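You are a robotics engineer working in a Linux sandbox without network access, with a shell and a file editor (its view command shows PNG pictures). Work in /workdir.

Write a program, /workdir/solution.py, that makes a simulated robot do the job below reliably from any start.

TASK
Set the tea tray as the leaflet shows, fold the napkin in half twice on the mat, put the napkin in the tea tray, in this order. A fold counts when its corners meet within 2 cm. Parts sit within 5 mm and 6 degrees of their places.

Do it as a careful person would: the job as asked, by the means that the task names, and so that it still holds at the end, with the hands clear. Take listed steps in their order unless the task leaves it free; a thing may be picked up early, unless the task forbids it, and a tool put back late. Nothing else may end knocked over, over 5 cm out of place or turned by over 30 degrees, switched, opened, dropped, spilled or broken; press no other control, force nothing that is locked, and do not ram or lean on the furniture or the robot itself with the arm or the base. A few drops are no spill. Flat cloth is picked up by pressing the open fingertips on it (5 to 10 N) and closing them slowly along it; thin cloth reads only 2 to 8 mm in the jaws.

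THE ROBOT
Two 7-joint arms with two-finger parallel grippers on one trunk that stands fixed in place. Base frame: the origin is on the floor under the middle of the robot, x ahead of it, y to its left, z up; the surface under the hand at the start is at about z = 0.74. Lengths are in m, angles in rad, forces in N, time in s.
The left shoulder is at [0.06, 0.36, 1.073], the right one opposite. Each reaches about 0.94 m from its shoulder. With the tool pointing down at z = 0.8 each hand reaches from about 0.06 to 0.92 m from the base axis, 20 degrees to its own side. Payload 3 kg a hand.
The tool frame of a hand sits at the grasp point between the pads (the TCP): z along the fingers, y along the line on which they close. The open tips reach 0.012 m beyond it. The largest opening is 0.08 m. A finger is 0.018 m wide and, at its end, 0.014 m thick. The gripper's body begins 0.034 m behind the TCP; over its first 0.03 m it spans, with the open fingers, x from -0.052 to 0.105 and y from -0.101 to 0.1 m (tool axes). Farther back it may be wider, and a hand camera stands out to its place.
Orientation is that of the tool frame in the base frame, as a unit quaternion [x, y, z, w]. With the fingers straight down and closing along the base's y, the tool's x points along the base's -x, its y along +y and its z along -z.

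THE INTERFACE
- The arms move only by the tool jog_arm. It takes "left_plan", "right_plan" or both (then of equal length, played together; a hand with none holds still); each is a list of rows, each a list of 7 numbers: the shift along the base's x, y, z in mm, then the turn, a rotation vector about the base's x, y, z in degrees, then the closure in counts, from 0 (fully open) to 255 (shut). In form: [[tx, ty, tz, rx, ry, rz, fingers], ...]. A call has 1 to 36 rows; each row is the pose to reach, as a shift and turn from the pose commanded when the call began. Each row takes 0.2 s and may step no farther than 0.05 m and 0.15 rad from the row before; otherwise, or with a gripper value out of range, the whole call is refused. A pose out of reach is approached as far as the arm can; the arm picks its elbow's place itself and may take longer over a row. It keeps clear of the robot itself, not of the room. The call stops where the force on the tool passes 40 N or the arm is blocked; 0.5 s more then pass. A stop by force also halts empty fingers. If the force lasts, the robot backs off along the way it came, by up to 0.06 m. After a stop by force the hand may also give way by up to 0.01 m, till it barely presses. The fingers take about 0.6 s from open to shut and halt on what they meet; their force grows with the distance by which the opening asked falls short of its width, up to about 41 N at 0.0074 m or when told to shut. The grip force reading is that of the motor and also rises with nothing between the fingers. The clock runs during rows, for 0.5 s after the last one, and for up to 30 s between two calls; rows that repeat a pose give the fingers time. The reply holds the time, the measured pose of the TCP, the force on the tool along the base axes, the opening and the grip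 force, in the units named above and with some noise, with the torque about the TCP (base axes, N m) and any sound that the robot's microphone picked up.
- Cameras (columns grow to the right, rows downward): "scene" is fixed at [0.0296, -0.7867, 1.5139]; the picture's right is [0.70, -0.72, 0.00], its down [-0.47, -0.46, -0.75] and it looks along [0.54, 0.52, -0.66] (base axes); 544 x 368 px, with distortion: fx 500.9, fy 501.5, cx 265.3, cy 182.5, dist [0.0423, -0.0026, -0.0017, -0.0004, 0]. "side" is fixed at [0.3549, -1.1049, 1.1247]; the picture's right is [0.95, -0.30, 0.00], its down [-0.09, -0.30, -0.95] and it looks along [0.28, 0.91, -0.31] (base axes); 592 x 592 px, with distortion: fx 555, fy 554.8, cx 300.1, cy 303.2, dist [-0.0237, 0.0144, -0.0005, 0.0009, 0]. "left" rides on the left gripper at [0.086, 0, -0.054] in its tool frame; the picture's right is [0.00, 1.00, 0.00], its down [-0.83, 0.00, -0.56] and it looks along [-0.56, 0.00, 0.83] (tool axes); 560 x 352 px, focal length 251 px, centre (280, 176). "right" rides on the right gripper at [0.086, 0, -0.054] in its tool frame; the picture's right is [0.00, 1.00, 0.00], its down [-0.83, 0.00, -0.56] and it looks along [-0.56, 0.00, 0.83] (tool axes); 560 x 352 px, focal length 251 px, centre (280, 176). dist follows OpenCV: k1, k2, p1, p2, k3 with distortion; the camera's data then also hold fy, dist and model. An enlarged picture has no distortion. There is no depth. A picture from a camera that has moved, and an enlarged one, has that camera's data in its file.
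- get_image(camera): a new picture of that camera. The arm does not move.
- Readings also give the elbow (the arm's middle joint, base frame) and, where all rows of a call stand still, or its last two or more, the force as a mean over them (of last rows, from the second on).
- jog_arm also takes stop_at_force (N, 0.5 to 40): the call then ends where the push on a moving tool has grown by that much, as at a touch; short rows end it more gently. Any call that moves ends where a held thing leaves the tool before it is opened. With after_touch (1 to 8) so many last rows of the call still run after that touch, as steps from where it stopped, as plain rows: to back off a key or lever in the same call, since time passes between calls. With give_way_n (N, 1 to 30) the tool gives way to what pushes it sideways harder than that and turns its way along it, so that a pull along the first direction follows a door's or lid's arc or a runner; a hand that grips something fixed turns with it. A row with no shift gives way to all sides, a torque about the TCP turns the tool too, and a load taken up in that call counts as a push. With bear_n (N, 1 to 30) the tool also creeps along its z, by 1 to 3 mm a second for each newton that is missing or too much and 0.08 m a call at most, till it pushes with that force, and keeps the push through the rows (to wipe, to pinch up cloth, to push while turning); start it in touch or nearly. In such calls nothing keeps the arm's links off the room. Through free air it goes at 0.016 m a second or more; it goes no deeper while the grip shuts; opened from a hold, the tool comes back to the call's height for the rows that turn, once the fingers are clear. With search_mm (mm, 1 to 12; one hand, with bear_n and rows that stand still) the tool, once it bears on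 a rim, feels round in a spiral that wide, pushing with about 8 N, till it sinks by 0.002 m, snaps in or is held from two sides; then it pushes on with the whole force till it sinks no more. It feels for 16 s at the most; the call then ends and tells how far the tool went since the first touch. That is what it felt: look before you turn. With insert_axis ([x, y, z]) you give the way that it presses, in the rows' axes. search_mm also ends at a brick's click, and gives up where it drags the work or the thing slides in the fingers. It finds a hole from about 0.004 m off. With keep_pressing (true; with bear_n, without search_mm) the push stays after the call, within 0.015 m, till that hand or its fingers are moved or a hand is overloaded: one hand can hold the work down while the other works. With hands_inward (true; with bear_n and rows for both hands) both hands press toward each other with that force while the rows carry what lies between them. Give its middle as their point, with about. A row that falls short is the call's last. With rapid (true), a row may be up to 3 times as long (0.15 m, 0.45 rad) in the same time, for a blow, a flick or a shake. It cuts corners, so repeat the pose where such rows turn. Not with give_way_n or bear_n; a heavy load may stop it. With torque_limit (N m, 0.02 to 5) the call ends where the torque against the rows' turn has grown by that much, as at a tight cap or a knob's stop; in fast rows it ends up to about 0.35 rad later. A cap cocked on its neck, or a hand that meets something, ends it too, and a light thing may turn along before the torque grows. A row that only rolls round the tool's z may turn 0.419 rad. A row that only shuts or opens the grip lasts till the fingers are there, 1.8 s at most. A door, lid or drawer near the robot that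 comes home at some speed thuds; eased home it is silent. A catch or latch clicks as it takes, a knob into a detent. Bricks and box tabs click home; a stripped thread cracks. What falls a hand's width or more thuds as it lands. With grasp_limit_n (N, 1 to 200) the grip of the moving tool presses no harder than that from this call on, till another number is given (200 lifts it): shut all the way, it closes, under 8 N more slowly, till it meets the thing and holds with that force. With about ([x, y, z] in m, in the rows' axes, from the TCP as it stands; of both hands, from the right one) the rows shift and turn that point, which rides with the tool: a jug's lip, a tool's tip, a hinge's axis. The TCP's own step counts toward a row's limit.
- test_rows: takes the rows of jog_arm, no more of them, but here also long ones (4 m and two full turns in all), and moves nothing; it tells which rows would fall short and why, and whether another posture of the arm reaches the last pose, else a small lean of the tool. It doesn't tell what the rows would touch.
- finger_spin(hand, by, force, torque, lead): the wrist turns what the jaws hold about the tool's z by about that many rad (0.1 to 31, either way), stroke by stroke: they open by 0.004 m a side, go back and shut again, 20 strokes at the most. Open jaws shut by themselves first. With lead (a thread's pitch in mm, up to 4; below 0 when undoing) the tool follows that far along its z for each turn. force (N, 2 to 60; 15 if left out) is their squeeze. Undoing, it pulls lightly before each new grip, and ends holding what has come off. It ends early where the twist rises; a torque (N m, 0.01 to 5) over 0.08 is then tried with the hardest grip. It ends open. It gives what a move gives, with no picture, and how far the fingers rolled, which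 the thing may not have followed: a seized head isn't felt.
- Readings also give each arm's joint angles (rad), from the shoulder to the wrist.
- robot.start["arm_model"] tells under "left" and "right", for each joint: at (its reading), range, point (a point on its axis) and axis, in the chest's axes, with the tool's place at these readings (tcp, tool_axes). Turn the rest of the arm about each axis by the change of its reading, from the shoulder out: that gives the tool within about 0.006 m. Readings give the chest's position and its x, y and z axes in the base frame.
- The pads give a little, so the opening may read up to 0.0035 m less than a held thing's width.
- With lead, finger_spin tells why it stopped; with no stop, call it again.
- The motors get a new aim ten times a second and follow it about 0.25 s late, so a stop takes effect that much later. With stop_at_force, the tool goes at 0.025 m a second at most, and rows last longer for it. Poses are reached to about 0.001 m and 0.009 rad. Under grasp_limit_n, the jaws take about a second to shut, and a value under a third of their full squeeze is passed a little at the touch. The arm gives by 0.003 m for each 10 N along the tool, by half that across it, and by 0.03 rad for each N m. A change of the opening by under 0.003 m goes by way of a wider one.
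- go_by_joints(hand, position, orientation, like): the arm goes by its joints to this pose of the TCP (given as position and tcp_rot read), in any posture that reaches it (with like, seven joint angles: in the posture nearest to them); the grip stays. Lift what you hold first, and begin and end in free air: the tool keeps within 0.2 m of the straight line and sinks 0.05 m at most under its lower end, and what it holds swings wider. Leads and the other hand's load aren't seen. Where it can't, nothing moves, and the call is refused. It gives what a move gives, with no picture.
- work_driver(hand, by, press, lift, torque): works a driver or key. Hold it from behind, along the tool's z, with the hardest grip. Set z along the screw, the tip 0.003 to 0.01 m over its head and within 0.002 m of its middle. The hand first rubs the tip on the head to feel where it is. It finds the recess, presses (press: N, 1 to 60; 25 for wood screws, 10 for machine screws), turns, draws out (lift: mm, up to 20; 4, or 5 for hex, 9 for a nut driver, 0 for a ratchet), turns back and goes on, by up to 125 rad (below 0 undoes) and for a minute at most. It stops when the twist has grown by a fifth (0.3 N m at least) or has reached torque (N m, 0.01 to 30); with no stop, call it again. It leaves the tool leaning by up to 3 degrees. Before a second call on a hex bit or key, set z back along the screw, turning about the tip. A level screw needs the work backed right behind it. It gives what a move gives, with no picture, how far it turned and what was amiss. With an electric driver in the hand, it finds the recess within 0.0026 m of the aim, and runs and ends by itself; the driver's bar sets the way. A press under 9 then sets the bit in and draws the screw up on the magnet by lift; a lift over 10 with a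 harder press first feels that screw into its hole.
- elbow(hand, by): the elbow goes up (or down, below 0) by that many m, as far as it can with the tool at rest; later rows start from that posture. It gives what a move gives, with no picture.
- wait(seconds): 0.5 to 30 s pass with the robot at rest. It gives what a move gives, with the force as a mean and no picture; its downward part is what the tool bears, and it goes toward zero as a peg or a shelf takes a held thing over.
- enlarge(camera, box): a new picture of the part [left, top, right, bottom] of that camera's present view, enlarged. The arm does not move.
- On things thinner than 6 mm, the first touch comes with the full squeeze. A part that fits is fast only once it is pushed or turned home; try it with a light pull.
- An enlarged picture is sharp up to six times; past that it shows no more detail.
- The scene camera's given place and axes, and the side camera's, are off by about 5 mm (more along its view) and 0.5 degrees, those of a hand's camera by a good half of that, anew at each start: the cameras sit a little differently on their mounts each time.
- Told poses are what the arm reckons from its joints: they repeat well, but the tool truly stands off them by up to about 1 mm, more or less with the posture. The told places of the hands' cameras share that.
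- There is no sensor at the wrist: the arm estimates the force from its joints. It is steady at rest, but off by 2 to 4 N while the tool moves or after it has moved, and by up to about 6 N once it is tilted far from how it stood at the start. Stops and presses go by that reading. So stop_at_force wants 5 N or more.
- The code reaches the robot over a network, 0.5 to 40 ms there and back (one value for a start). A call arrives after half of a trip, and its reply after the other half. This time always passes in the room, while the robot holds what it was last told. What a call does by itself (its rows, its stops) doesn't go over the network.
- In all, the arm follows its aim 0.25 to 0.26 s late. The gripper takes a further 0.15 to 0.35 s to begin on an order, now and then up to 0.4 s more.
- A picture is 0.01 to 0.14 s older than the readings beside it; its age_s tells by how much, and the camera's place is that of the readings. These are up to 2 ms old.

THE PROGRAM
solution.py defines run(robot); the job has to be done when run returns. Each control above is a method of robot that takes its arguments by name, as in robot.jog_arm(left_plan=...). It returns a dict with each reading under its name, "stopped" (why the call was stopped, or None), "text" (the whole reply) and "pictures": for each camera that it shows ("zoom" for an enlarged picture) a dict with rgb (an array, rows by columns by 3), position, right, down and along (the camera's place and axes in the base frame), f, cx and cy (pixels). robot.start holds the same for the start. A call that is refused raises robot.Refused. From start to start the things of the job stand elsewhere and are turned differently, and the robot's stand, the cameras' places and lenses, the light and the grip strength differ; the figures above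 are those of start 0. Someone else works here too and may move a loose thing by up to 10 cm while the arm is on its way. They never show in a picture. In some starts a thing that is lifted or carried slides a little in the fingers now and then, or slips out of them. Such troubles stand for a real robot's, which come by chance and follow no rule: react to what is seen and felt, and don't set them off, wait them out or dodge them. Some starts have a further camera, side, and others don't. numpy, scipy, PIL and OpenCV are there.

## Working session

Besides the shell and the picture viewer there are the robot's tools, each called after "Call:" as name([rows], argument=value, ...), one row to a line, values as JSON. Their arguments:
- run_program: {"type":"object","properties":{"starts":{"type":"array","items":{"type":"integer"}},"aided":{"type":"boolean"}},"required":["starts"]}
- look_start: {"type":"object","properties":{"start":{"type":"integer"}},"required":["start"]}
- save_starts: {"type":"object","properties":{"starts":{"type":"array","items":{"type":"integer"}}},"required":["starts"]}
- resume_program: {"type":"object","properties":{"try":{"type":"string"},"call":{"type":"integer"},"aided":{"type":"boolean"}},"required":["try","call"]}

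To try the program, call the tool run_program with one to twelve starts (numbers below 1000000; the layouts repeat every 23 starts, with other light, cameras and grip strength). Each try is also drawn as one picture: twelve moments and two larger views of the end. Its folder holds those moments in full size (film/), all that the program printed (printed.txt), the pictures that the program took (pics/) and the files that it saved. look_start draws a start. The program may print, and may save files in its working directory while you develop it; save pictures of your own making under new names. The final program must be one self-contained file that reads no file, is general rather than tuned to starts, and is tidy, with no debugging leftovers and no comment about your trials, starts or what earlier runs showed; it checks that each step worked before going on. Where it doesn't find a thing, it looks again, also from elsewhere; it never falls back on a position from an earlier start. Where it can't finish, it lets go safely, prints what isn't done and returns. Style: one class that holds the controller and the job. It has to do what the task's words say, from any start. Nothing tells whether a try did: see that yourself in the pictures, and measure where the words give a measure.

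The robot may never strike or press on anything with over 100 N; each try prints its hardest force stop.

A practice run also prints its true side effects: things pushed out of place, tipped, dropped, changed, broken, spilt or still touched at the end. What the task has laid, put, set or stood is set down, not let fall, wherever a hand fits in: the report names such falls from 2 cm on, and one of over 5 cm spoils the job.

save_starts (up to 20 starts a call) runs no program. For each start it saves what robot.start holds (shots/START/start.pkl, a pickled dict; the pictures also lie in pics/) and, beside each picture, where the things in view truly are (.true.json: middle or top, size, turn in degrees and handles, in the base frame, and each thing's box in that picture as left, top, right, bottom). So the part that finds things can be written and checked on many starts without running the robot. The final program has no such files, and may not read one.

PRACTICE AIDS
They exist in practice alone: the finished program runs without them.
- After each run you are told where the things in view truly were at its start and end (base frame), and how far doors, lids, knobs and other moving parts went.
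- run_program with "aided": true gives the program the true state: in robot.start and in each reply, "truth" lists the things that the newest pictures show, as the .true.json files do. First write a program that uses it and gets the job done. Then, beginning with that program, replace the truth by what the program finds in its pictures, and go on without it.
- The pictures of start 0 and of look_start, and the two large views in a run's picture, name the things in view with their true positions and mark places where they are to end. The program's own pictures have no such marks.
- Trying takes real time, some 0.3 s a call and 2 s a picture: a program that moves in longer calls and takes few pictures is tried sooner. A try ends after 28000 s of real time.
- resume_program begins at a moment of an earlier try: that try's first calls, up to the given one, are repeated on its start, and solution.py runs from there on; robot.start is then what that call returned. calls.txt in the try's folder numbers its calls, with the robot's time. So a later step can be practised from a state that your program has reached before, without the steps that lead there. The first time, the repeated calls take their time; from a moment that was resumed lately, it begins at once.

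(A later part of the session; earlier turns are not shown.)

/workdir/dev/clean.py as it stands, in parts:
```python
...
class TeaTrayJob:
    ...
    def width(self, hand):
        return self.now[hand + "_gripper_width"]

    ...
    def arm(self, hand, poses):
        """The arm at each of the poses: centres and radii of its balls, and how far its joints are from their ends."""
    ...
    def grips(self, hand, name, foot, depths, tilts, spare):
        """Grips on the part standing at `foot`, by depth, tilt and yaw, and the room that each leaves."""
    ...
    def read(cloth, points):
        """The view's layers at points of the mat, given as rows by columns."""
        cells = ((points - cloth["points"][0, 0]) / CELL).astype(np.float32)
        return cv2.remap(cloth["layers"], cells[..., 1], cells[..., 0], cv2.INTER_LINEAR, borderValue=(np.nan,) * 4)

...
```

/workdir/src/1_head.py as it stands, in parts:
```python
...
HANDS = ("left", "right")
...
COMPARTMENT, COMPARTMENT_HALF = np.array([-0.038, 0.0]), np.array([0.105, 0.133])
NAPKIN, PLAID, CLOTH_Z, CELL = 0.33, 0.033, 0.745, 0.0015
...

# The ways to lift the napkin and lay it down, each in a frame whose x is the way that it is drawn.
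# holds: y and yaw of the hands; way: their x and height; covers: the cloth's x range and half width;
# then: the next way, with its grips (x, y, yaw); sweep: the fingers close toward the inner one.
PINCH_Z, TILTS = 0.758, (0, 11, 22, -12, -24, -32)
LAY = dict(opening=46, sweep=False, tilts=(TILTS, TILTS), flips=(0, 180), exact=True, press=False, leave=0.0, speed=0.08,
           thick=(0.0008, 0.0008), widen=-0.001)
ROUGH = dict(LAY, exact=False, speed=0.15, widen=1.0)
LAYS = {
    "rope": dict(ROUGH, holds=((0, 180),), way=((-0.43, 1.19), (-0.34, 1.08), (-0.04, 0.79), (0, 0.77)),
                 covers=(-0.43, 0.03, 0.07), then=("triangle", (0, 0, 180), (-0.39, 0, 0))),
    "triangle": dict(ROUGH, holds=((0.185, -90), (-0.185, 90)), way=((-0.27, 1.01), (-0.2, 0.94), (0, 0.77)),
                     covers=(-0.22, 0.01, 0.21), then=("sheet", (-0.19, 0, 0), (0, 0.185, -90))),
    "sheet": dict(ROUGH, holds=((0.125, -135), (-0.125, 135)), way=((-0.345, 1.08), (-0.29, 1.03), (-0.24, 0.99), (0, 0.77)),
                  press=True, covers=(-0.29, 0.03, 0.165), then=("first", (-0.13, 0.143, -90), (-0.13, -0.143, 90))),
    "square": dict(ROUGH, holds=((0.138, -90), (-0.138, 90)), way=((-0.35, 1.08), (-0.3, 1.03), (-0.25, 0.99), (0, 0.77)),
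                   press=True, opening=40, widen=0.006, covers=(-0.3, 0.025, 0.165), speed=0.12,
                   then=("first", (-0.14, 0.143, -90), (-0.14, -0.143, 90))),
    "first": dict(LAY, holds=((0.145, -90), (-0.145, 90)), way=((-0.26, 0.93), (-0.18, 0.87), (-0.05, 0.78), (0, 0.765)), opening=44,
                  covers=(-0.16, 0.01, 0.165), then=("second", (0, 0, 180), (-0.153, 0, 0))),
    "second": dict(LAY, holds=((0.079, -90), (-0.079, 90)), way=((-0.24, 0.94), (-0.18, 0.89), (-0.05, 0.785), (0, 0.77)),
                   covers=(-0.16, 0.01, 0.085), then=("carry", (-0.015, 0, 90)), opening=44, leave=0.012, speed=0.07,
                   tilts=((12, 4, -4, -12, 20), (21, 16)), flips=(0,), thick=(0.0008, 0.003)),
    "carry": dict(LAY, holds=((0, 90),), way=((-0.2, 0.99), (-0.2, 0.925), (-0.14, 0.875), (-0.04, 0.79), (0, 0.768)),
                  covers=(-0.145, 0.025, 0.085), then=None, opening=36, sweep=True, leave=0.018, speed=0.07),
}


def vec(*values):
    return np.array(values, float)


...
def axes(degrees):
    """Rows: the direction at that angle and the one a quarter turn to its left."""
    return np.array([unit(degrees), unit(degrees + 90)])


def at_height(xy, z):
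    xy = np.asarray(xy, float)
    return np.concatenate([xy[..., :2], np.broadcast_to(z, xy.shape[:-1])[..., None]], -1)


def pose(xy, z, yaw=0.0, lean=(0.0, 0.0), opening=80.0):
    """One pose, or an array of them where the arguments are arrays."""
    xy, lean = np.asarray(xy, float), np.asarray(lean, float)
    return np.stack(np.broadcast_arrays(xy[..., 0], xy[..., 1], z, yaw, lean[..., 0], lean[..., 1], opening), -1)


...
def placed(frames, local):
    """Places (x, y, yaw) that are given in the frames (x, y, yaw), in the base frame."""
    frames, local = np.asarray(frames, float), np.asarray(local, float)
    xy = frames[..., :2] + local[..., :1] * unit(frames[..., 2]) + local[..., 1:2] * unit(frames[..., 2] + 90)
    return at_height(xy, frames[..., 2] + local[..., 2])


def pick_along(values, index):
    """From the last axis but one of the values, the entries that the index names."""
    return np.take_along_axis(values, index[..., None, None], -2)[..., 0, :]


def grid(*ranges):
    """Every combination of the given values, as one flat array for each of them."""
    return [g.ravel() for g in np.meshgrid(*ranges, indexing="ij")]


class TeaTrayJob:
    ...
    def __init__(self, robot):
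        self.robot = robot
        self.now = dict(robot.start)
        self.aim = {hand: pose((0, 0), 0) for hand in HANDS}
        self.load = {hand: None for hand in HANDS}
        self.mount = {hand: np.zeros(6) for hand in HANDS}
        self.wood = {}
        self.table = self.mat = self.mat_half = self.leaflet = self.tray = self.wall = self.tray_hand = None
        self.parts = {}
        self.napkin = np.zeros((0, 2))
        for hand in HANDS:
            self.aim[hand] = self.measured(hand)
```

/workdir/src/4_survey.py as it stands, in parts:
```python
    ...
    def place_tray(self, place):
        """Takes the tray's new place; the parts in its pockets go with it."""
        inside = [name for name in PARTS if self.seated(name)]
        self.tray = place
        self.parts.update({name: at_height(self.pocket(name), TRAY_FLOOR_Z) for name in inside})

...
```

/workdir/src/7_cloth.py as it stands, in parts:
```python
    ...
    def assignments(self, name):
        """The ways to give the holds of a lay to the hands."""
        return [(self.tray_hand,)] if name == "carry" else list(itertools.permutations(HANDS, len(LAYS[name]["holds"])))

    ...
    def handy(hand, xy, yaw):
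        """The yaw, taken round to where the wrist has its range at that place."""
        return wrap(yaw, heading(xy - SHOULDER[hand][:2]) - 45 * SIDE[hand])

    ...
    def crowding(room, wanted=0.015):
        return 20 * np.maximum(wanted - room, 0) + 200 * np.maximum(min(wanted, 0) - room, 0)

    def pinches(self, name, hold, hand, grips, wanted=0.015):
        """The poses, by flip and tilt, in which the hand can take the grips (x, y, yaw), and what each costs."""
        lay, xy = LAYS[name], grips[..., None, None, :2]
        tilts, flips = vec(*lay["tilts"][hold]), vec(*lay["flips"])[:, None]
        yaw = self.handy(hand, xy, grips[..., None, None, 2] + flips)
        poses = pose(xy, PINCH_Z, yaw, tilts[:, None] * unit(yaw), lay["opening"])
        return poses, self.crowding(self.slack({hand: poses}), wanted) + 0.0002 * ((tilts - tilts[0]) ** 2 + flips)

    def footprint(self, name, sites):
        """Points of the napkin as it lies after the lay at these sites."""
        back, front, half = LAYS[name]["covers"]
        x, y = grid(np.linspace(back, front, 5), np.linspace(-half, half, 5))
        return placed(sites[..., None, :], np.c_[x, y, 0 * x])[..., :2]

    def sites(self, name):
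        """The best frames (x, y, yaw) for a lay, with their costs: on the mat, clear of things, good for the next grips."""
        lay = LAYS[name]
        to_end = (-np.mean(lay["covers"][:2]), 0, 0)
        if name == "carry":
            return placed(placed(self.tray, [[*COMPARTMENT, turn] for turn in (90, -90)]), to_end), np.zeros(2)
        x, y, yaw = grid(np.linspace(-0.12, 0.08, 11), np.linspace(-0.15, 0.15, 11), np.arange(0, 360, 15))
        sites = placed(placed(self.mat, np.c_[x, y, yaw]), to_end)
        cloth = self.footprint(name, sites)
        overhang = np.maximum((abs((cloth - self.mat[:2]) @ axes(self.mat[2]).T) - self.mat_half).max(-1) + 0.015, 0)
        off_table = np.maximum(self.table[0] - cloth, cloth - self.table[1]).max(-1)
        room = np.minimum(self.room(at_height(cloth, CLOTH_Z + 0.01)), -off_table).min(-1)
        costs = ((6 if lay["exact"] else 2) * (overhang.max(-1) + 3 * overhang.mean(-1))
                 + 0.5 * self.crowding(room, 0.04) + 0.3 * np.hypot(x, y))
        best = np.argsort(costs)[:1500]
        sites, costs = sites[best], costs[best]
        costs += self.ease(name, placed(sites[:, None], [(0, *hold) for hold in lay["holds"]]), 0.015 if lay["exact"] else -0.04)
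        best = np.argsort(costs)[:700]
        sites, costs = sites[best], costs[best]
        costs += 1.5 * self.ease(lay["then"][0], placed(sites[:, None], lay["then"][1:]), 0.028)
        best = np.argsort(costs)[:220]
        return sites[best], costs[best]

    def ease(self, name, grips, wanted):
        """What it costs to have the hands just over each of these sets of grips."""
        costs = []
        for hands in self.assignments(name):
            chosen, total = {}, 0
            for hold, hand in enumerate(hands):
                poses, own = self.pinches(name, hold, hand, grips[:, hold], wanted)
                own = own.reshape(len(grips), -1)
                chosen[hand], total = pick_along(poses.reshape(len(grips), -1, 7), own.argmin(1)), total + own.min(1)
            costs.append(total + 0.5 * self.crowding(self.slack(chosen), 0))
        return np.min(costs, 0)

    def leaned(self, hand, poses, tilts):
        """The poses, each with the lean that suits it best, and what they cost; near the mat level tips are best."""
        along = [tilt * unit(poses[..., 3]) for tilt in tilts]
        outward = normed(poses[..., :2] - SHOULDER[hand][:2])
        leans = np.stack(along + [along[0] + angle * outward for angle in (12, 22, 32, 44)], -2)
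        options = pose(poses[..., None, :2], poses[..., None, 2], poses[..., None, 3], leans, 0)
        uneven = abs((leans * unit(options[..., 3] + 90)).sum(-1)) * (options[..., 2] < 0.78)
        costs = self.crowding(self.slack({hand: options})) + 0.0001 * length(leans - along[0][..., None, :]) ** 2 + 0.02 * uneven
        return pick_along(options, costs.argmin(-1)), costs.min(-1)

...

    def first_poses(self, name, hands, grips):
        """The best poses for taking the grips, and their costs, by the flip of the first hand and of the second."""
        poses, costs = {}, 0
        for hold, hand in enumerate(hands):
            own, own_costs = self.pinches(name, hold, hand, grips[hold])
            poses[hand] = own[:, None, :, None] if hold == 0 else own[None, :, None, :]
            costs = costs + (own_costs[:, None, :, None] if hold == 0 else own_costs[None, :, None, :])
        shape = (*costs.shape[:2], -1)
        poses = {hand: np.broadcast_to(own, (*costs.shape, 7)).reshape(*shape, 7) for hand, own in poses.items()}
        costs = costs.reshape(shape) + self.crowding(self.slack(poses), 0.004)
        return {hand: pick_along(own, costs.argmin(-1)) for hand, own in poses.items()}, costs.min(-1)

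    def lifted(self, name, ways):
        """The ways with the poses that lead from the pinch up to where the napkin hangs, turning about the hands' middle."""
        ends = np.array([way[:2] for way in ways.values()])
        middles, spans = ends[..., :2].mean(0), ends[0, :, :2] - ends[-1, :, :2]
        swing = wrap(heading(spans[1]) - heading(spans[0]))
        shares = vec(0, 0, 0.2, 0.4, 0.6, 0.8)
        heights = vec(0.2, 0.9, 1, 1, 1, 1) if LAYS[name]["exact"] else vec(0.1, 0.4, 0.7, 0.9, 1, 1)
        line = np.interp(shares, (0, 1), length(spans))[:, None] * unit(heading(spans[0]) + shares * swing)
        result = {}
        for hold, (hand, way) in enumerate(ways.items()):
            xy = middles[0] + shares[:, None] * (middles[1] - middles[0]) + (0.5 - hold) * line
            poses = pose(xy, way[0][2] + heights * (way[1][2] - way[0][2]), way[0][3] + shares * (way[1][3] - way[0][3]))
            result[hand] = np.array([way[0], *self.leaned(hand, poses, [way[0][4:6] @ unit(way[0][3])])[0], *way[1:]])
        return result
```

```bash
cd /workdir; cp -r src dev/src_058; python3 - <<'E'
import re
def sub(p,a,b):
    s=open(p).read(); assert a in s,(p,a); open(p,'w').write(s.replace(a,b,1))
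def between(p,a,b,new):
    s=open(p).read(); i=s.index(a); j=s.index(b,i) if b else len(s); open(p,'w').write(s[:i]+new+s[j:])
H='src/1_head.py'
between(H,'# The ways to lift','def vec','''# The ways to lift the napkin and lay it down, each in a frame whose x is the way that it is drawn.
# holds: y and yaw of the hands; way: their x and height; covers: the cloth's x range and half width;
# then: the next way, with its grips (x, y, yaw); depths: how far inside the edge the fingertips bear;
# sweep: the fingers close across the edge, toward the inner one; thick: the range of a sound grip's width.
PINCH_Z, TILTS = 0.758, (0, 11, 22, -12, -24, -32)
LAY = dict(opening=44, sweep=False, tilts=(TILTS, TILTS), flips=(0, 180), exact=True, press=False, leave=0.0, speed=0.08,
           thick=(0.0008, 0.0045), widen=-0.001, depths=None)
ROUGH = dict(LAY, opening=46, exact=False, speed=0.15, thick=(0.0008, 0.02), widen=1.0)
LAYS = {
    "rope": dict(ROUGH, holds=((0, 180),), way=((-0.43, 1.19), (-0.34, 1.08), (-0.04, 0.79), (0, 0.77)),
                 covers=(-0.43, 0.03, 0.07), then=("triangle", (0, 0, 180), (-0.39, 0, 0))),
    "triangle": dict(ROUGH, holds=((0.185, -90), (-0.185, 90)), way=((-0.27, 1.01), (-0.2, 0.94), (0, 0.77)),
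                     covers=(-0.22, 0.01, 0.21), then=("sheet", (-0.19, 0, 0), (0, 0.185, -90))),
    "sheet": dict(ROUGH, holds=((0.125, -135), (-0.125, 135)), way=((-0.345, 1.08), (-0.29, 1.03), (-0.24, 0.99), (0, 0.77)),
                  press=True, covers=(-0.29, 0.03, 0.165), then=("first", (-0.13, 0.143, -90), (-0.13, -0.143, 90))),
    "square": dict(ROUGH, holds=((0.138, -90), (-0.138, 90)), way=((-0.35, 1.08), (-0.3, 1.03), (-0.25, 0.99), (0, 0.77)),
                   press=True, opening=40, widen=0.006, covers=(-0.3, 0.025, 0.165), speed=0.12,
                   then=("first", (-0.14, 0.143, -90), (-0.14, -0.143, 90))),
    "first": dict(LAY, holds=((0.142, -90), (-0.142, 90)), way=((-0.195, 0.925), (-0.12, 0.868), (0, 0.765)),
                  covers=(-0.16, 0.01, 0.165), then=("second", (0, 0, 180), (-0.153, 0, 0))),
    "second": dict(LAY, holds=((0.079, -90), (-0.079, 90)), way=((-0.22, 0.93), (-0.17, 0.89), (-0.045, 0.785), (0, 0.77)),
                   covers=(-0.16, 0.01, 0.085), then=("carry", (-0.015, 0, 90)), leave=0.012, speed=0.07, flips=(0,),
                   tilts=((12, 4, -4, -12, 20), (16, 21, 11, -4, -12)), depths=(0.008, 0.005), thick=(0.0008, 0.006)),
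    "carry": dict(LAY, holds=((0, 90),), way=((-0.2, 0.99), (-0.2, 0.925), (-0.14, 0.875), (-0.04, 0.79), (0, 0.768)),
                  covers=(-0.145, 0.025, 0.085), then=None, opening=36, sweep=True, leave=0.018, speed=0.07,
                  depths=(0.021,), thick=(0.002, 0.012)),
}


''')
sub(H,"        self.parts = {}\n","        self.parts, self.best_sites = {}, {}\n")
sub('src/4_survey.py',"        self.tray = place\n","        self.tray, self.best_sites = place, {}\n")
C='src/7_cloth.py'
between(C,'    def sites(self, name):','    def leaned(','''    def sites(self, name):
        """The best frames (x, y, yaw) for a lay, with their costs: on the mat, clear of things, good for the next grips."""
        lay = LAYS[name]
        to_end = (-np.mean(lay["covers"][:2]), 0, 0)
        if name == "carry":
            return placed(placed(self.tray, [[*COMPARTMENT, turn] for turn in (90, -90)]), to_end), np.zeros(2)
        if name not in self.best_sites:
            x, y, yaw = grid(np.linspace(-0.12, 0.08, 11), np.linspace(-0.15, 0.15, 11), np.arange(0, 360, 15))
            sites = placed(placed(self.mat, np.c_[x, y, yaw]), to_end)
            cloth = self.footprint(name, sites)
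            overhang = np.maximum((abs((cloth - self.mat[:2]) @ axes(self.mat[2]).T) - self.mat_half).max(-1) + 0.015, 0)
            off_table = np.maximum(self.table[0] - cloth, cloth - self.table[1]).max(-1)
            room = np.minimum(self.room(at_height(cloth, CLOTH_Z + 0.01)), -off_table).min(-1)
            costs = ((6 if lay["exact"] else 2) * (overhang.max(-1) + 3 * overhang.mean(-1))
                     + 0.5 * self.crowding(room, 0.04) + 0.3 * np.hypot(x, y))
            best = np.argsort(costs)[:1500]
            sites, costs = sites[best], costs[best] + self.strain(name, sites[best])
            best = np.argsort(costs)[:600]
            sites, costs = sites[best], costs[best]
            costs += 1.5 * self.ease(lay["then"][0], placed(sites[:, None], lay["then"][1:]), 0.028)
            best = np.argsort(costs)[:200]
            self.best_sites[name] = sites[best], costs[best] - self.strain(name, sites[best])
        return self.best_sites[name]

    def strain(self, name, sites):
        """What the hardest end of the lay's way costs the hands at each site."""
        lay, costs = LAYS[name], {}
        ends = vec(lay["way"][0], lay["way"][-1])
        for (hold, (aside, yaw)), hand in itertools.product(enumerate(lay["holds"]), HANDS):
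            places = placed(sites[:, None, None], [(x, aside, yaw) for x in ends[:, 0]])
            yaws = self.handy(hand, places[..., :2], places[..., 2] + vec(*lay["flips"])[:, None])
            costs[hold, hand] = self.leaned(hand, pose(places, ends[:, 1], yaws), lay["tilts"][hold][:1])[1].max(-1).min(-1)
        return np.min([sum(costs[pair] for pair in enumerate(hands)) for hands in self.assignments(name)], 0)

    def ease(self, name, grips, wanted):
        """What it costs to have the hands just over each of these sets of grips."""
        return np.min([self.first_poses(name, hands, grips, wanted)[1].min((-1, -2)) for hands in self.assignments(name)], 0)

''')
between(C,'    def first_poses(','    def lifted(','''    def first_poses(self, name, hands, grips, wanted=0.015):
        """The best poses for taking the grips, and their costs, by the flip of the first hand and of the second."""
        poses, costs = {}, 0
        for hold, hand in enumerate(hands):
            own, own_costs = self.pinches(name, hold, hand, grips[..., hold, :], wanted)
            others = (-3, -1) if hold == 0 else (-4, -2)
            poses[hand] = np.expand_dims(own, (others[0] - 1, others[1] - 1))
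            costs = costs + np.expand_dims(own_costs, others)
        shape = (*costs.shape[:-2], -1)
        together = self.crowding(self.apart(*(self.arm(hand, own) for hand, own in poses.items())), 0.004) if len(hands) == 2 else 0
        poses = {hand: np.broadcast_to(own, (*costs.shape, 7)).reshape(*shape, 7) for hand, own in poses.items()}
        costs = (costs + together).reshape(shape)
        return {hand: pick_along(own, costs.argmin(-1)) for hand, own in poses.items()}, costs.min(-1)

''')
E
grep -n "self.arm(" src/*.py
```

```text
src/2_motion.py:144:            centres, radii, joints = self.arm(hand, own.reshape(-1, 7))
src/2_motion.py:160:        return options[np.argmax(np.minimum(self.arm(hand, options)[2], 0.008) - 0.1 * abs(steps))]
src/3_see.py:31:            centres, radii, _ = self.arm(side, place[None])
src/7_cloth.py:129:        together = self.crowding(self.apart(*(self.arm(hand, own) for hand, own in poses.items())), 0.004) if len(hands) == 2 else 0
```

```bash
cd /workdir; wc -l src/*.py; cat src/1_head.py src/2_motion.py
```

```text
  152 src/1_head.py
  218 src/2_motion.py
  127 src/3_see.py
  276 src/4_survey.py
  229 src/5_tins.py
  182 src/6_cloth_see.py
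  147 src/7_cloth.py
  137 src/7_fold.py
  170 src/8_run.py
 1638 total
"""Sets the tea tray, folds the napkin in half twice on the mat and lays it in the tray.

A pose is [x, y, z, yaw, lean x, lean y, opening] in metres, degrees and millimetres. The yaw points
away from the hand's camera, the fingers close across it, and the lean is the way they point.
Colours are log ratios (red/green, blue/green, brightness) measured against the table's wood.
"""
import itertools

import cv2
import numpy as np
from scipy import ndimage, optimize, signal
from scipy.spatial.transform import Rotation

HANDS = ("left", "right")
SIDE = {"left": 1, "right": -1}
OTHER = {"left": "right", "right": "left"}
UP = np.array([0.0, 0.0, 1.0])

SHOULDER = {hand: np.array([0.06, 0.36 * SIDE[hand], 1.073]) for hand in HANDS}
UPPER_ARM, FOREARM, TOOL_LENGTH, WRIST_OFFSET = 0.3266, 0.3928, 0.207, 0.088
CAMERA_PLACE = np.array([0.086, 0.0, -0.054])
CAMERA_AXES = np.array([[0, 1, 0], [-0.826, 0, -0.563], [-0.563, 0, 0.826]]).T
# Balls (x, y, z, radius) in tool axes that stand for one shut finger and for the rest of the hand.
FINGER_BALLS = np.array([[0, 0.007, 0.003, 0.010], [0, 0.014, -0.010, 0.012],
                         [0, 0.024, -0.022, 0.015], [0, 0.038, -0.038, 0.018]])
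HAND_BALLS = np.array([[0, y, -0.066, 0.032] for y in (-0.07, -0.035, 0, 0.035, 0.07)]
                      + [[-0.03, 0, -0.056, 0.022], [0.082, 0, -0.059, 0.025], [0.05, 0, -0.075, 0.03],
                         [0, 0, -0.13, 0.06], [0, 0, -0.19, 0.055], [0, 0, -0.245, 0.05]])
FINGERS = 2 * len(FINGER_BALLS)

TABLE_Z, MAT_Z, TRAY_FLOOR_Z, POCKET_RIM_Z, TRAY_RIM_Z = 0.740, 0.743, 0.746, 0.760, 0.762
LEAFLET_TOP_Z, LEAFLET_DEPTH, LEAFLET_SLOPE = 1.005, 0.195, np.radians(29)
MAT_HALF, TRAY_HALF = np.array([0.185, 0.25]), np.array([0.15, 0.14])
COMPARTMENT, COMPARTMENT_HALF = np.array([-0.038, 0.0]), np.array([0.105, 0.133])
NAPKIN, PLAID, CLOTH_Z, CELL = 0.33, 0.033, 0.745, 0.0015
MAT_COLOUR, PAPER_COLOUR = np.array([-0.28, 0.38]), np.array([-0.12, 0.22])
# The parts in the leaflet's order: radius, height and the pocket's place in the tray.
PARTS = {"tea caddy": (0.0275, 0.073, (0.107, 0.0986)),
         "sugar tin": (0.0255, 0.055, (0.107, 0.0335)),
         "milk powder tin": (0.0235, 0.051, (0.107, -0.0304)),
         "enamel cup": (0.0295, 0.062, (0.107, -0.0968))}
PART_COLOURS = dict(zip(PARTS, np.array([[-0.9, -0.1], [0.08, -1.4], [-0.12, 0.22], [1.1, 0.05]])))

# The ways to lift the napkin and lay it down, each in a frame whose x is the way that it is drawn.
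# holds: y and yaw of the hands; way: their x and height; covers: the cloth's x range and half width;
# then: the next way, with its grips (x, y, yaw); depths: how far inside the edge the fingertips bear;
# sweep: the fingers close across the edge, toward the inner one; thick: the range of a sound grip's width.
PINCH_Z, TILTS = 0.758, (0, 11, 22, -12, -24, -32)
LAY = dict(opening=44, sweep=False, tilts=(TILTS, TILTS), flips=(0, 180), exact=True, press=False, leave=0.0, speed=0.08,
           thick=(0.0008, 0.0045), widen=-0.001, depths=None)
ROUGH = dict(LAY, opening=46, exact=False, speed=0.15, thick=(0.0008, 0.02), widen=1.0)
LAYS = {
    "rope": dict(ROUGH, holds=((0, 180),), way=((-0.43, 1.19), (-0.34, 1.08), (-0.04, 0.79), (0, 0.77)),
                 covers=(-0.43, 0.03, 0.07), then=("triangle", (0, 0, 180), (-0.39, 0, 0))),
    "triangle": dict(ROUGH, holds=((0.185, -90), (-0.185, 90)), way=((-0.27, 1.01), (-0.2, 0.94), (0, 0.77)),
                     covers=(-0.22, 0.01, 0.21), then=("sheet", (-0.19, 0, 0), (0, 0.185, -90))),
    "sheet": dict(ROUGH, holds=((0.125, -135), (-0.125, 135)), way=((-0.345, 1.08), (-0.29, 1.03), (-0.24, 0.99), (0, 0.77)),
                  press=True, covers=(-0.29, 0.03, 0.165), then=("first", (-0.13, 0.143, -90), (-0.13, -0.143, 90))),
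    "square": dict(ROUGH, holds=((0.138, -90), (-0.138, 90)), way=((-0.35, 1.08), (-0.3, 1.03), (-0.25, 0.99), (0, 0.77)),
                   press=True, opening=40, widen=0.006, covers=(-0.3, 0.025, 0.165), speed=0.12,
                   then=("first", (-0.14, 0.143, -90), (-0.14, -0.143, 90))),
    "first": dict(LAY, holds=((0.142, -90), (-0.142, 90)), way=((-0.195, 0.925), (-0.12, 0.868), (0, 0.765)),
                  covers=(-0.16, 0.01, 0.165), then=("second", (0, 0, 180), (-0.153, 0, 0))),
    "second": dict(LAY, holds=((0.079, -90), (-0.079, 90)), way=((-0.22, 0.93), (-0.17, 0.89), (-0.045, 0.785), (0, 0.77)),
                   covers=(-0.16, 0.01, 0.085), then=("carry", (-0.015, 0, 90)), leave=0.012, speed=0.07, flips=(0,),
                   tilts=((12, 4, -4, -12, 20), (16, 21, 11, -4, -12)), depths=(0.008, 0.005), thick=(0.0008, 0.006)),
    "carry": dict(LAY, holds=((0, 90),), way=((-0.2, 0.99), (-0.2, 0.925), (-0.14, 0.875), (-0.04, 0.79), (0, 0.768)),
                  covers=(-0.145, 0.025, 0.085), then=None, opening=36, sweep=True, leave=0.018, speed=0.07,
                  depths=(0.021,), thick=(0.002, 0.012)),
}


def vec(*values):
    return np.array(values, float)


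def length(v):
    return np.linalg.norm(v, axis=-1)


def normed(v):
    return v / np.maximum(length(v), 1e-9)[..., None]


def unit(degrees):
    return np.stack([np.cos(np.radians(degrees)), np.sin(np.radians(degrees))], -1)


def heading(v):
    return np.degrees(np.arctan2(v[..., 1], v[..., 0]))


def wrap(value, centre=0.0, period=360.0):
    return (value - centre + period / 2) % period - period / 2 + centre


def axes(degrees):
    """Rows: the direction at that angle and the one a quarter turn to its left."""
    return np.array([unit(degrees), unit(degrees + 90)])


def at_height(xy, z):
    xy = np.asarray(xy, float)
    return np.concatenate([xy[..., :2], np.broadcast_to(z, xy.shape[:-1])[..., None]], -1)


def pose(xy, z, yaw=0.0, lean=(0.0, 0.0), opening=80.0):
    """One pose, or an array of them where the arguments are arrays."""
    xy, lean = np.asarray(xy, float), np.asarray(lean, float)
    return np.stack(np.broadcast_arrays(xy[..., 0], xy[..., 1], z, yaw, lean[..., 0], lean[..., 1], opening), -1)


def shifted(poses, xy=(0.0, 0.0), z=0.0, opening=None):
    result = poses + pose(xy, z, opening=0.0)
    if opening is not None:
        result[..., 6] = opening
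    return result


def placed(frames, local):
    """Places (x, y, yaw) that are given in the frames (x, y, yaw), in the base frame."""
    frames, local = np.asarray(frames, float), np.asarray(local, float)
    xy = frames[..., :2] + local[..., :1] * unit(frames[..., 2]) + local[..., 1:2] * unit(frames[..., 2] + 90)
    return at_height(xy, frames[..., 2] + local[..., 2])


def pick_along(values, index):
    """From the last axis but one of the values, the entries that the index names."""
    return np.take_along_axis(values, index[..., None, None], -2)[..., 0, :]


def grid(*ranges):
    """Every combination of the given values, as one flat array for each of them."""
    return [g.ravel() for g in np.meshgrid(*ranges, indexing="ij")]


class TeaTrayJob:
    """The controller of both arms and their cameras, and the job that they do."""

    def __init__(self, robot):
        self.robot = robot
        self.now = dict(robot.start)
        self.aim = {hand: pose((0, 0), 0) for hand in HANDS}
        self.load = {hand: None for hand in HANDS}
        self.mount = {hand: np.zeros(6) for hand in HANDS}
        self.wood = {}
        self.table = self.mat = self.mat_half = self.leaflet = self.tray = self.wall = self.tray_hand = None
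        self.parts, self.best_sites = {}, {}
        self.napkin = np.zeros((0, 2))
        for hand in HANDS:
            self.aim[hand] = self.measured(hand)

    # ---------------------------------------------------------------- moving

    def call(self, control, **arguments):
        reply = getattr(self.robot, control)(**arguments)
        self.now.update(reply)
        return reply

    @staticmethod
    def tilt(poses):
        return Rotation.from_rotvec(np.stack([poses[..., 5], -poses[..., 4], 0 * poses[..., 4]], -1), degrees=True)

    def turn(self, poses):
        spin = Rotation.from_rotvec(poses[..., 3, None] * UP, degrees=True)
        return self.tilt(poses) * spin * Rotation.from_quat([0, 1, 0, 0])

    def measured(self, hand):
        x, _, z = Rotation.from_quat(self.now[hand + "_tcp_rot"]).as_matrix().T
        place = self.now[hand + "_position"]
        result = pose(place, place[2], 0, normed(z[:2]) * np.degrees(np.arccos(min(1, -z[2]))), self.aim[hand][6])
        result[3] = wrap(heading(-self.tilt(result).inv().apply(x)), self.aim[hand][3])
        return result

    def width(self, hand):
        return self.now[hand + "_gripper_width"]

    @staticmethod
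    def rows(start, ways, speed, spin=36.0):
        """Cuts the ways of the hands into rows of 0.2 s; all hands pass their n-th pose together."""
        keys = {hand: np.array([start[hand], *way]) for hand, way in ways.items()}
        steps = np.diff(list(keys.values()), axis=1)
        lasts = np.maximum(length(steps[..., :3]) / speed, length(steps[..., 3:6]) / spin).max(0)
        times = np.r_[0, np.cumsum(np.maximum(lasts, 0.1))]
        count = int(np.ceil(times[-1] / 0.2))
        moments = np.arange(1, count + 1) / count * times[-1]
        return {hand: np.array([np.interp(moments, times, column) for column in key.T]).T for hand, key in keys.items()}

    def play(self, rows, **options):
        """Plays rows of poses; returns why they were stopped, or None."""
        count = len(next(iter(rows.values())))
        for first in range(0, count, 36):
            plans = {}
            for hand, poses in rows.items():
                poses = poses[first:first + 36]
                step = poses[0] - self.measured(hand)
                if length(step[:3]) > 0.049 or length(step[3:6]) > 8.4:
                    self.aim.update({hand: self.measured(hand) for hand in rows})
                    return "the arm fell short"
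                turns = self.turn(poses) * Rotation.from_quat(self.now[hand + "_tcp_rot"]).inv()
                plans[hand + "_plan"] = np.c_[1000 * (poses[:, :3] - self.now[hand + "_position"]),
                                              turns.as_rotvec(degrees=True),
                                              np.round(255 * (1 - np.clip(poses[:, 6], 0, 80) / 80))].tolist()
                self.aim[hand] = poses[-1].copy()
            stopped = self.call("jog_arm", **plans, **options)["stopped"]
            for hand in rows:
                actual = self.measured(hand)
                miss = actual - self.aim[hand]
                if stopped or "bear_n" in options or length(miss[:3]) > 0.004 or length(miss[3:6]) > 1.2:
                    self.aim[hand] = actual
            if stopped:
                return stopped
        return None

    def move(self, ways, speed=0.21, **options):
        return self.play(self.rows(self.aim, ways, speed), **options)

    def set_fingers(self, openings, **options):
        self.play({hand: np.array([shifted(self.measured(hand), opening=opening)] * 2)
                   for hand, opening in openings.items()}, **options)

    def touch(self, hand, lowest, force=6.0):
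        """Lowers the hand till it meets something; tells whether it did."""
        goal = shifted(self.aim[hand], z=lowest - self.aim[hand][2])
        return bool(self.move({hand: [goal]}, 0.018, stop_at_force=force))

    def rise(self, hands, by=0.08):
        self.move({hand: [self.within_reach(hand, shifted(self.aim[hand], z=by))] for hand in hands}, 0.12)

    # ---------------------------------------------------------------- keeping clear

    def arm(self, hand, poses):
        """The arm at each of the poses: centres and radii of its balls, and how far its joints are from their ends."""
        tool = self.turn(poses).as_matrix()
        local = np.tile(np.r_[FINGER_BALLS, FINGER_BALLS, HAND_BALLS], (len(poses), 1, 1))
        local[:, :FINGERS, 1] += np.maximum(poses[:, 6:] / 2000, PARTS[self.load[hand]][0] if self.load[hand] else 0)
        local[:, :FINGERS // 2, 1] *= -1
        centres = poses[:, None, :3] + local[..., :3] @ tool.transpose(0, 2, 1)

        along = tool[:, :, 2]
        flange = poses[:, :3] - TOOL_LENGTH * along
        forearm = normed((flange - SHOULDER[hand]) * [1, 1, 0])
        for _ in range(3):
            outward = normed(forearm - along * (forearm * along).sum(1, keepdims=True))
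            wrist = flange - WRIST_OFFSET * outward
            span = wrist - SHOULDER[hand]
            reach, level = length(span), normed(span * [1, 1, 0])
            opened = np.clip((UPPER_ARM ** 2 + reach ** 2 - FOREARM ** 2) / (2 * UPPER_ARM * reach), -1, 1)
            raised = (np.arcsin(span[:, 2] / reach) + np.arccos(opened))[:, None]
            elbow = SHOULDER[hand] + UPPER_ARM * (level * np.cos(raised) + UP * np.sin(raised))
            slope = np.arctan2((wrist - elbow)[:, 2], ((wrist - elbow) * level).sum(1)) - np.radians(12.1)
            forearm = level * np.cos(slope)[:, None] + UP * np.sin(slope)[:, None]
        across, swing = np.cross(UP, level), np.maximum(0.088, 0.056 - 0.55 * UPPER_ARM * np.cos(raised))
        links = [elbow + share * (wrist - elbow) + side * half * across for side in (-1, 1)
                 for share, half in ((0, swing), (0.33, 0.06), (0.66, 0.035), (1, 0.035))]
        links += [(elbow + SHOULDER[hand]) / 2] + [elbow - 0.02 * UP + side * 0.05 * across for side in (-1, 1)]

        twist = SIDE[hand] * (poses[:, 3] - heading(self.tilt(poses).inv().apply(outward)))
        bend = np.degrees(np.arccos(np.clip((forearm * along).sum(1), -1, 1)))
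        inward = np.degrees(slope - np.arctan2(along[:, 2], (along * level).sum(1)))
        angles = np.minimum.reduce([twist + 203, 113 - twist, bend - 9, inward + 3])
        joints = np.minimum.reduce([0.712 - reach, reach - 0.215, 0.002 * angles])
        radii = np.r_[local[0, :, 3], np.full(len(links), 0.062)]
        return np.concatenate([centres, np.stack(links, 1)], 1), radii, joints

    @staticmethod
    def outside(*distances):
        """Distance from a body, given the distances beyond its faces, which meet at right angles."""
        distances = np.array(np.broadcast_arrays(*distances))
        return np.sqrt((np.maximum(distances, 0) ** 2).sum(0)) + np.minimum(distances.max(0), 0)

    def room(self, points, skip=()):
        """Distance of the points from the wall, the leaflet, the tray and the parts."""
        gaps = [np.full(points.shape[:-1], 1.0)]
        if self.wall is not None:
            gaps.append(abs(self.wall) - np.sign(self.wall) * points[..., 1])
        if self.leaflet is not None:
            front, side = np.moveaxis((points[..., :2] - self.leaflet[:2]) @ axes(self.leaflet[2]).T, -1, 0)
            face = front * np.cos(LEAFLET_SLOPE) + (points[..., 2] - TABLE_Z) * np.sin(LEAFLET_SLOPE)
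            section = np.maximum.reduce([face, -front - LEAFLET_DEPTH, points[..., 2] - LEAFLET_TOP_Z])
            gaps.append(self.outside(section, abs(side) - self.leaflet[3]) - 0.004)
        if self.tray is not None and "tray" not in skip:
            local = (points[..., :2] - self.tray[:2]) @ axes(self.tray[2]).T
            beyond, hollow = abs(local) - TRAY_HALF, (COMPARTMENT_HALF - abs(local - COMPARTMENT)).min(-1)
            gaps.append(np.maximum(self.outside(beyond[..., 0], beyond[..., 1], points[..., 2] - TRAY_RIM_Z), hollow))
        for name, foot in self.parts.items():
            if name not in skip and name not in self.load.values():
                radius, height, _ = PARTS[name]
                gaps.append(self.outside(length(points[..., :2] - foot[:2]) - radius, points[..., 2] - foot[2] - height))
        return np.min(gaps, 0)

    def slack(self, poses, skip=(), apart=0.0):
        """For poses of one hand or of both, the least room that is left, in metres; below zero they can't be taken."""
        gaps, balls = [], []
        for hand, own in poses.items():
            centres, radii, joints = self.arm(hand, own.reshape(-1, 7))
            floor = (centres[:, FINGERS:, 2] - radii[FINGERS:]).min(1) - MAT_Z
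            gaps += [joints, floor + 0.008, (self.room(centres, skip) - radii).min(1)]
            balls.append((centres.astype(np.float32), radii + np.interp(radii, (0.032, 0.05, 0.06, 0.062), (0, 0.015, 0.015, 0.025))))
        if len(balls) == 2:
            (a, a_radii), (b, b_radii) = balls
            squares = (a * a).sum(2)[:, :, None] + (b * b).sum(2)[:, None] - 2 * a @ b.transpose(0, 2, 1)
            gaps.append((np.sqrt(np.maximum(squares, 0)) - a_radii[:, None] - b_radii).min((1, 2)) - apart)
        shape = max((own.shape[:-1] for own in poses.values()), key=np.prod)
        return np.min(np.broadcast_arrays(*gaps), 0).reshape(shape)

    def within_reach(self, hand, wanted):
        """The pose, moved toward the shoulder or away from it as far as the arm needs."""
        inward = normed(SHOULDER[hand][:2] - wanted[:2])
        steps = np.linspace(-0.12, 0.12, 25)
        options = shifted(wanted, steps[:, None] * inward)
        return options[np.argmax(np.minimum(self.arm(hand, options)[2], 0.008) - 0.1 * abs(steps))]

    def rest(self, hand):
        """Where an idle hand waits; near the wall it is farther ahead, since the drawn-back elbow swings out."""
        ahead = np.interp(self.wall * SIDE[hand], (0.55, 0.64), (0.55, 0.47)) if self.wall * SIDE[hand] > 0 else 0.47
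        return pose((ahead, 0.33 * SIDE[hand]), 1.12, -45 * SIDE[hand], opening=self.aim[hand][6])

    def travel(self, goals, speed=0.21, low=0.85, skip=()):
        """Takes the hands to their goals by the quickest clear way, going sideways no lower than `low`."""
        def arch(hand, height, by_rest):
            start, goal = self.aim[hand], goals[hand]
            if length(goal[:2] - start[:2]) < 0.015 and abs(goal[3] - start[3]) < 10 and height == low:
                return [start, (start + goal) / 2, goal, goal]
            ends = [self.within_reach(hand, shifted(end, z=height - end[2])) if end[2] < height else end
                    for end in (start, goal)]
            middle = self.rest(hand) if by_rest else self.within_reach(hand, (ends[0] + ends[1]) / 2)
            return [ends[0], middle, ends[1], goal]

        orders = [[list(goals)]] + ([[[hand], [OTHER[hand]]] for hand in HANDS] if len(goals) == 2 else [])
        ends = {hand: np.array([self.aim[hand], goals.get(hand, self.aim[hand])]) for hand in HANDS}
        wanted = min(0.02, self.slack(ends, skip).min() - 0.002)
        options = []
        for by_rest, height, order in itertools.product((False, True), (low, 0.92, 1.0, 1.07, 1.15), orders):
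            place, least, count = dict(self.aim), 1.0, 0
            stages = [{hand: arch(hand, max(height, low), by_rest) for hand in group} for group in order]
            for ways in stages:
                rows = self.rows(place, ways, 0.1, 25)
                least = min(least, self.slack({**place, **rows}, skip).min())
                count += len(next(iter(rows.values())))
                place.update({hand: way[-1] for hand, way in ways.items()})
            options.append((count + 6000 * max(0, wanted - least), least, stages))
            if least >= wanted:
                break
        _, least, stages = min(options, key=lambda option: option[0])
        if least < min(wanted, 0) - 0.006:
            idle = [hand for hand in HANDS if hand not in goals and self.aim[hand][6] > 0]
            if not idle:
                raise RuntimeError("there is no clear way for the arms")
            return self.travel({**goals, idle[0]: self.rest(idle[0])}, speed, low, skip)
        for ways in stages:
            stopped = self.move(ways, speed)
            if stopped:
                return stopped
        for hand in goals:
            self.untwist(hand)
        return None

    def untwist(self, hand):
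        """Brings the elbow of a raised and empty arm back up where the first and third joints have wound apart."""
        joints = vec(*self.now[hand + "_joint angles"])
        if abs(joints[2]) > 0.4 and self.aim[hand][2] > 1.0 and self.aim[hand][6] > 0:
            like = joints * [0, 1, 0, 1, 0, 1, 1]
            like[0] = np.radians(heading(self.aim[hand] - np.r_[SHOULDER[hand], np.zeros(4)]))
            try:
                self.call("go_by_joints", hand=hand, position=self.now[hand + "_position"],
                          orientation=self.now[hand + "_tcp_rot"], like=like.tolist())
            except self.robot.Refused:
                self.call("elbow", hand=hand, by=0.1)
```

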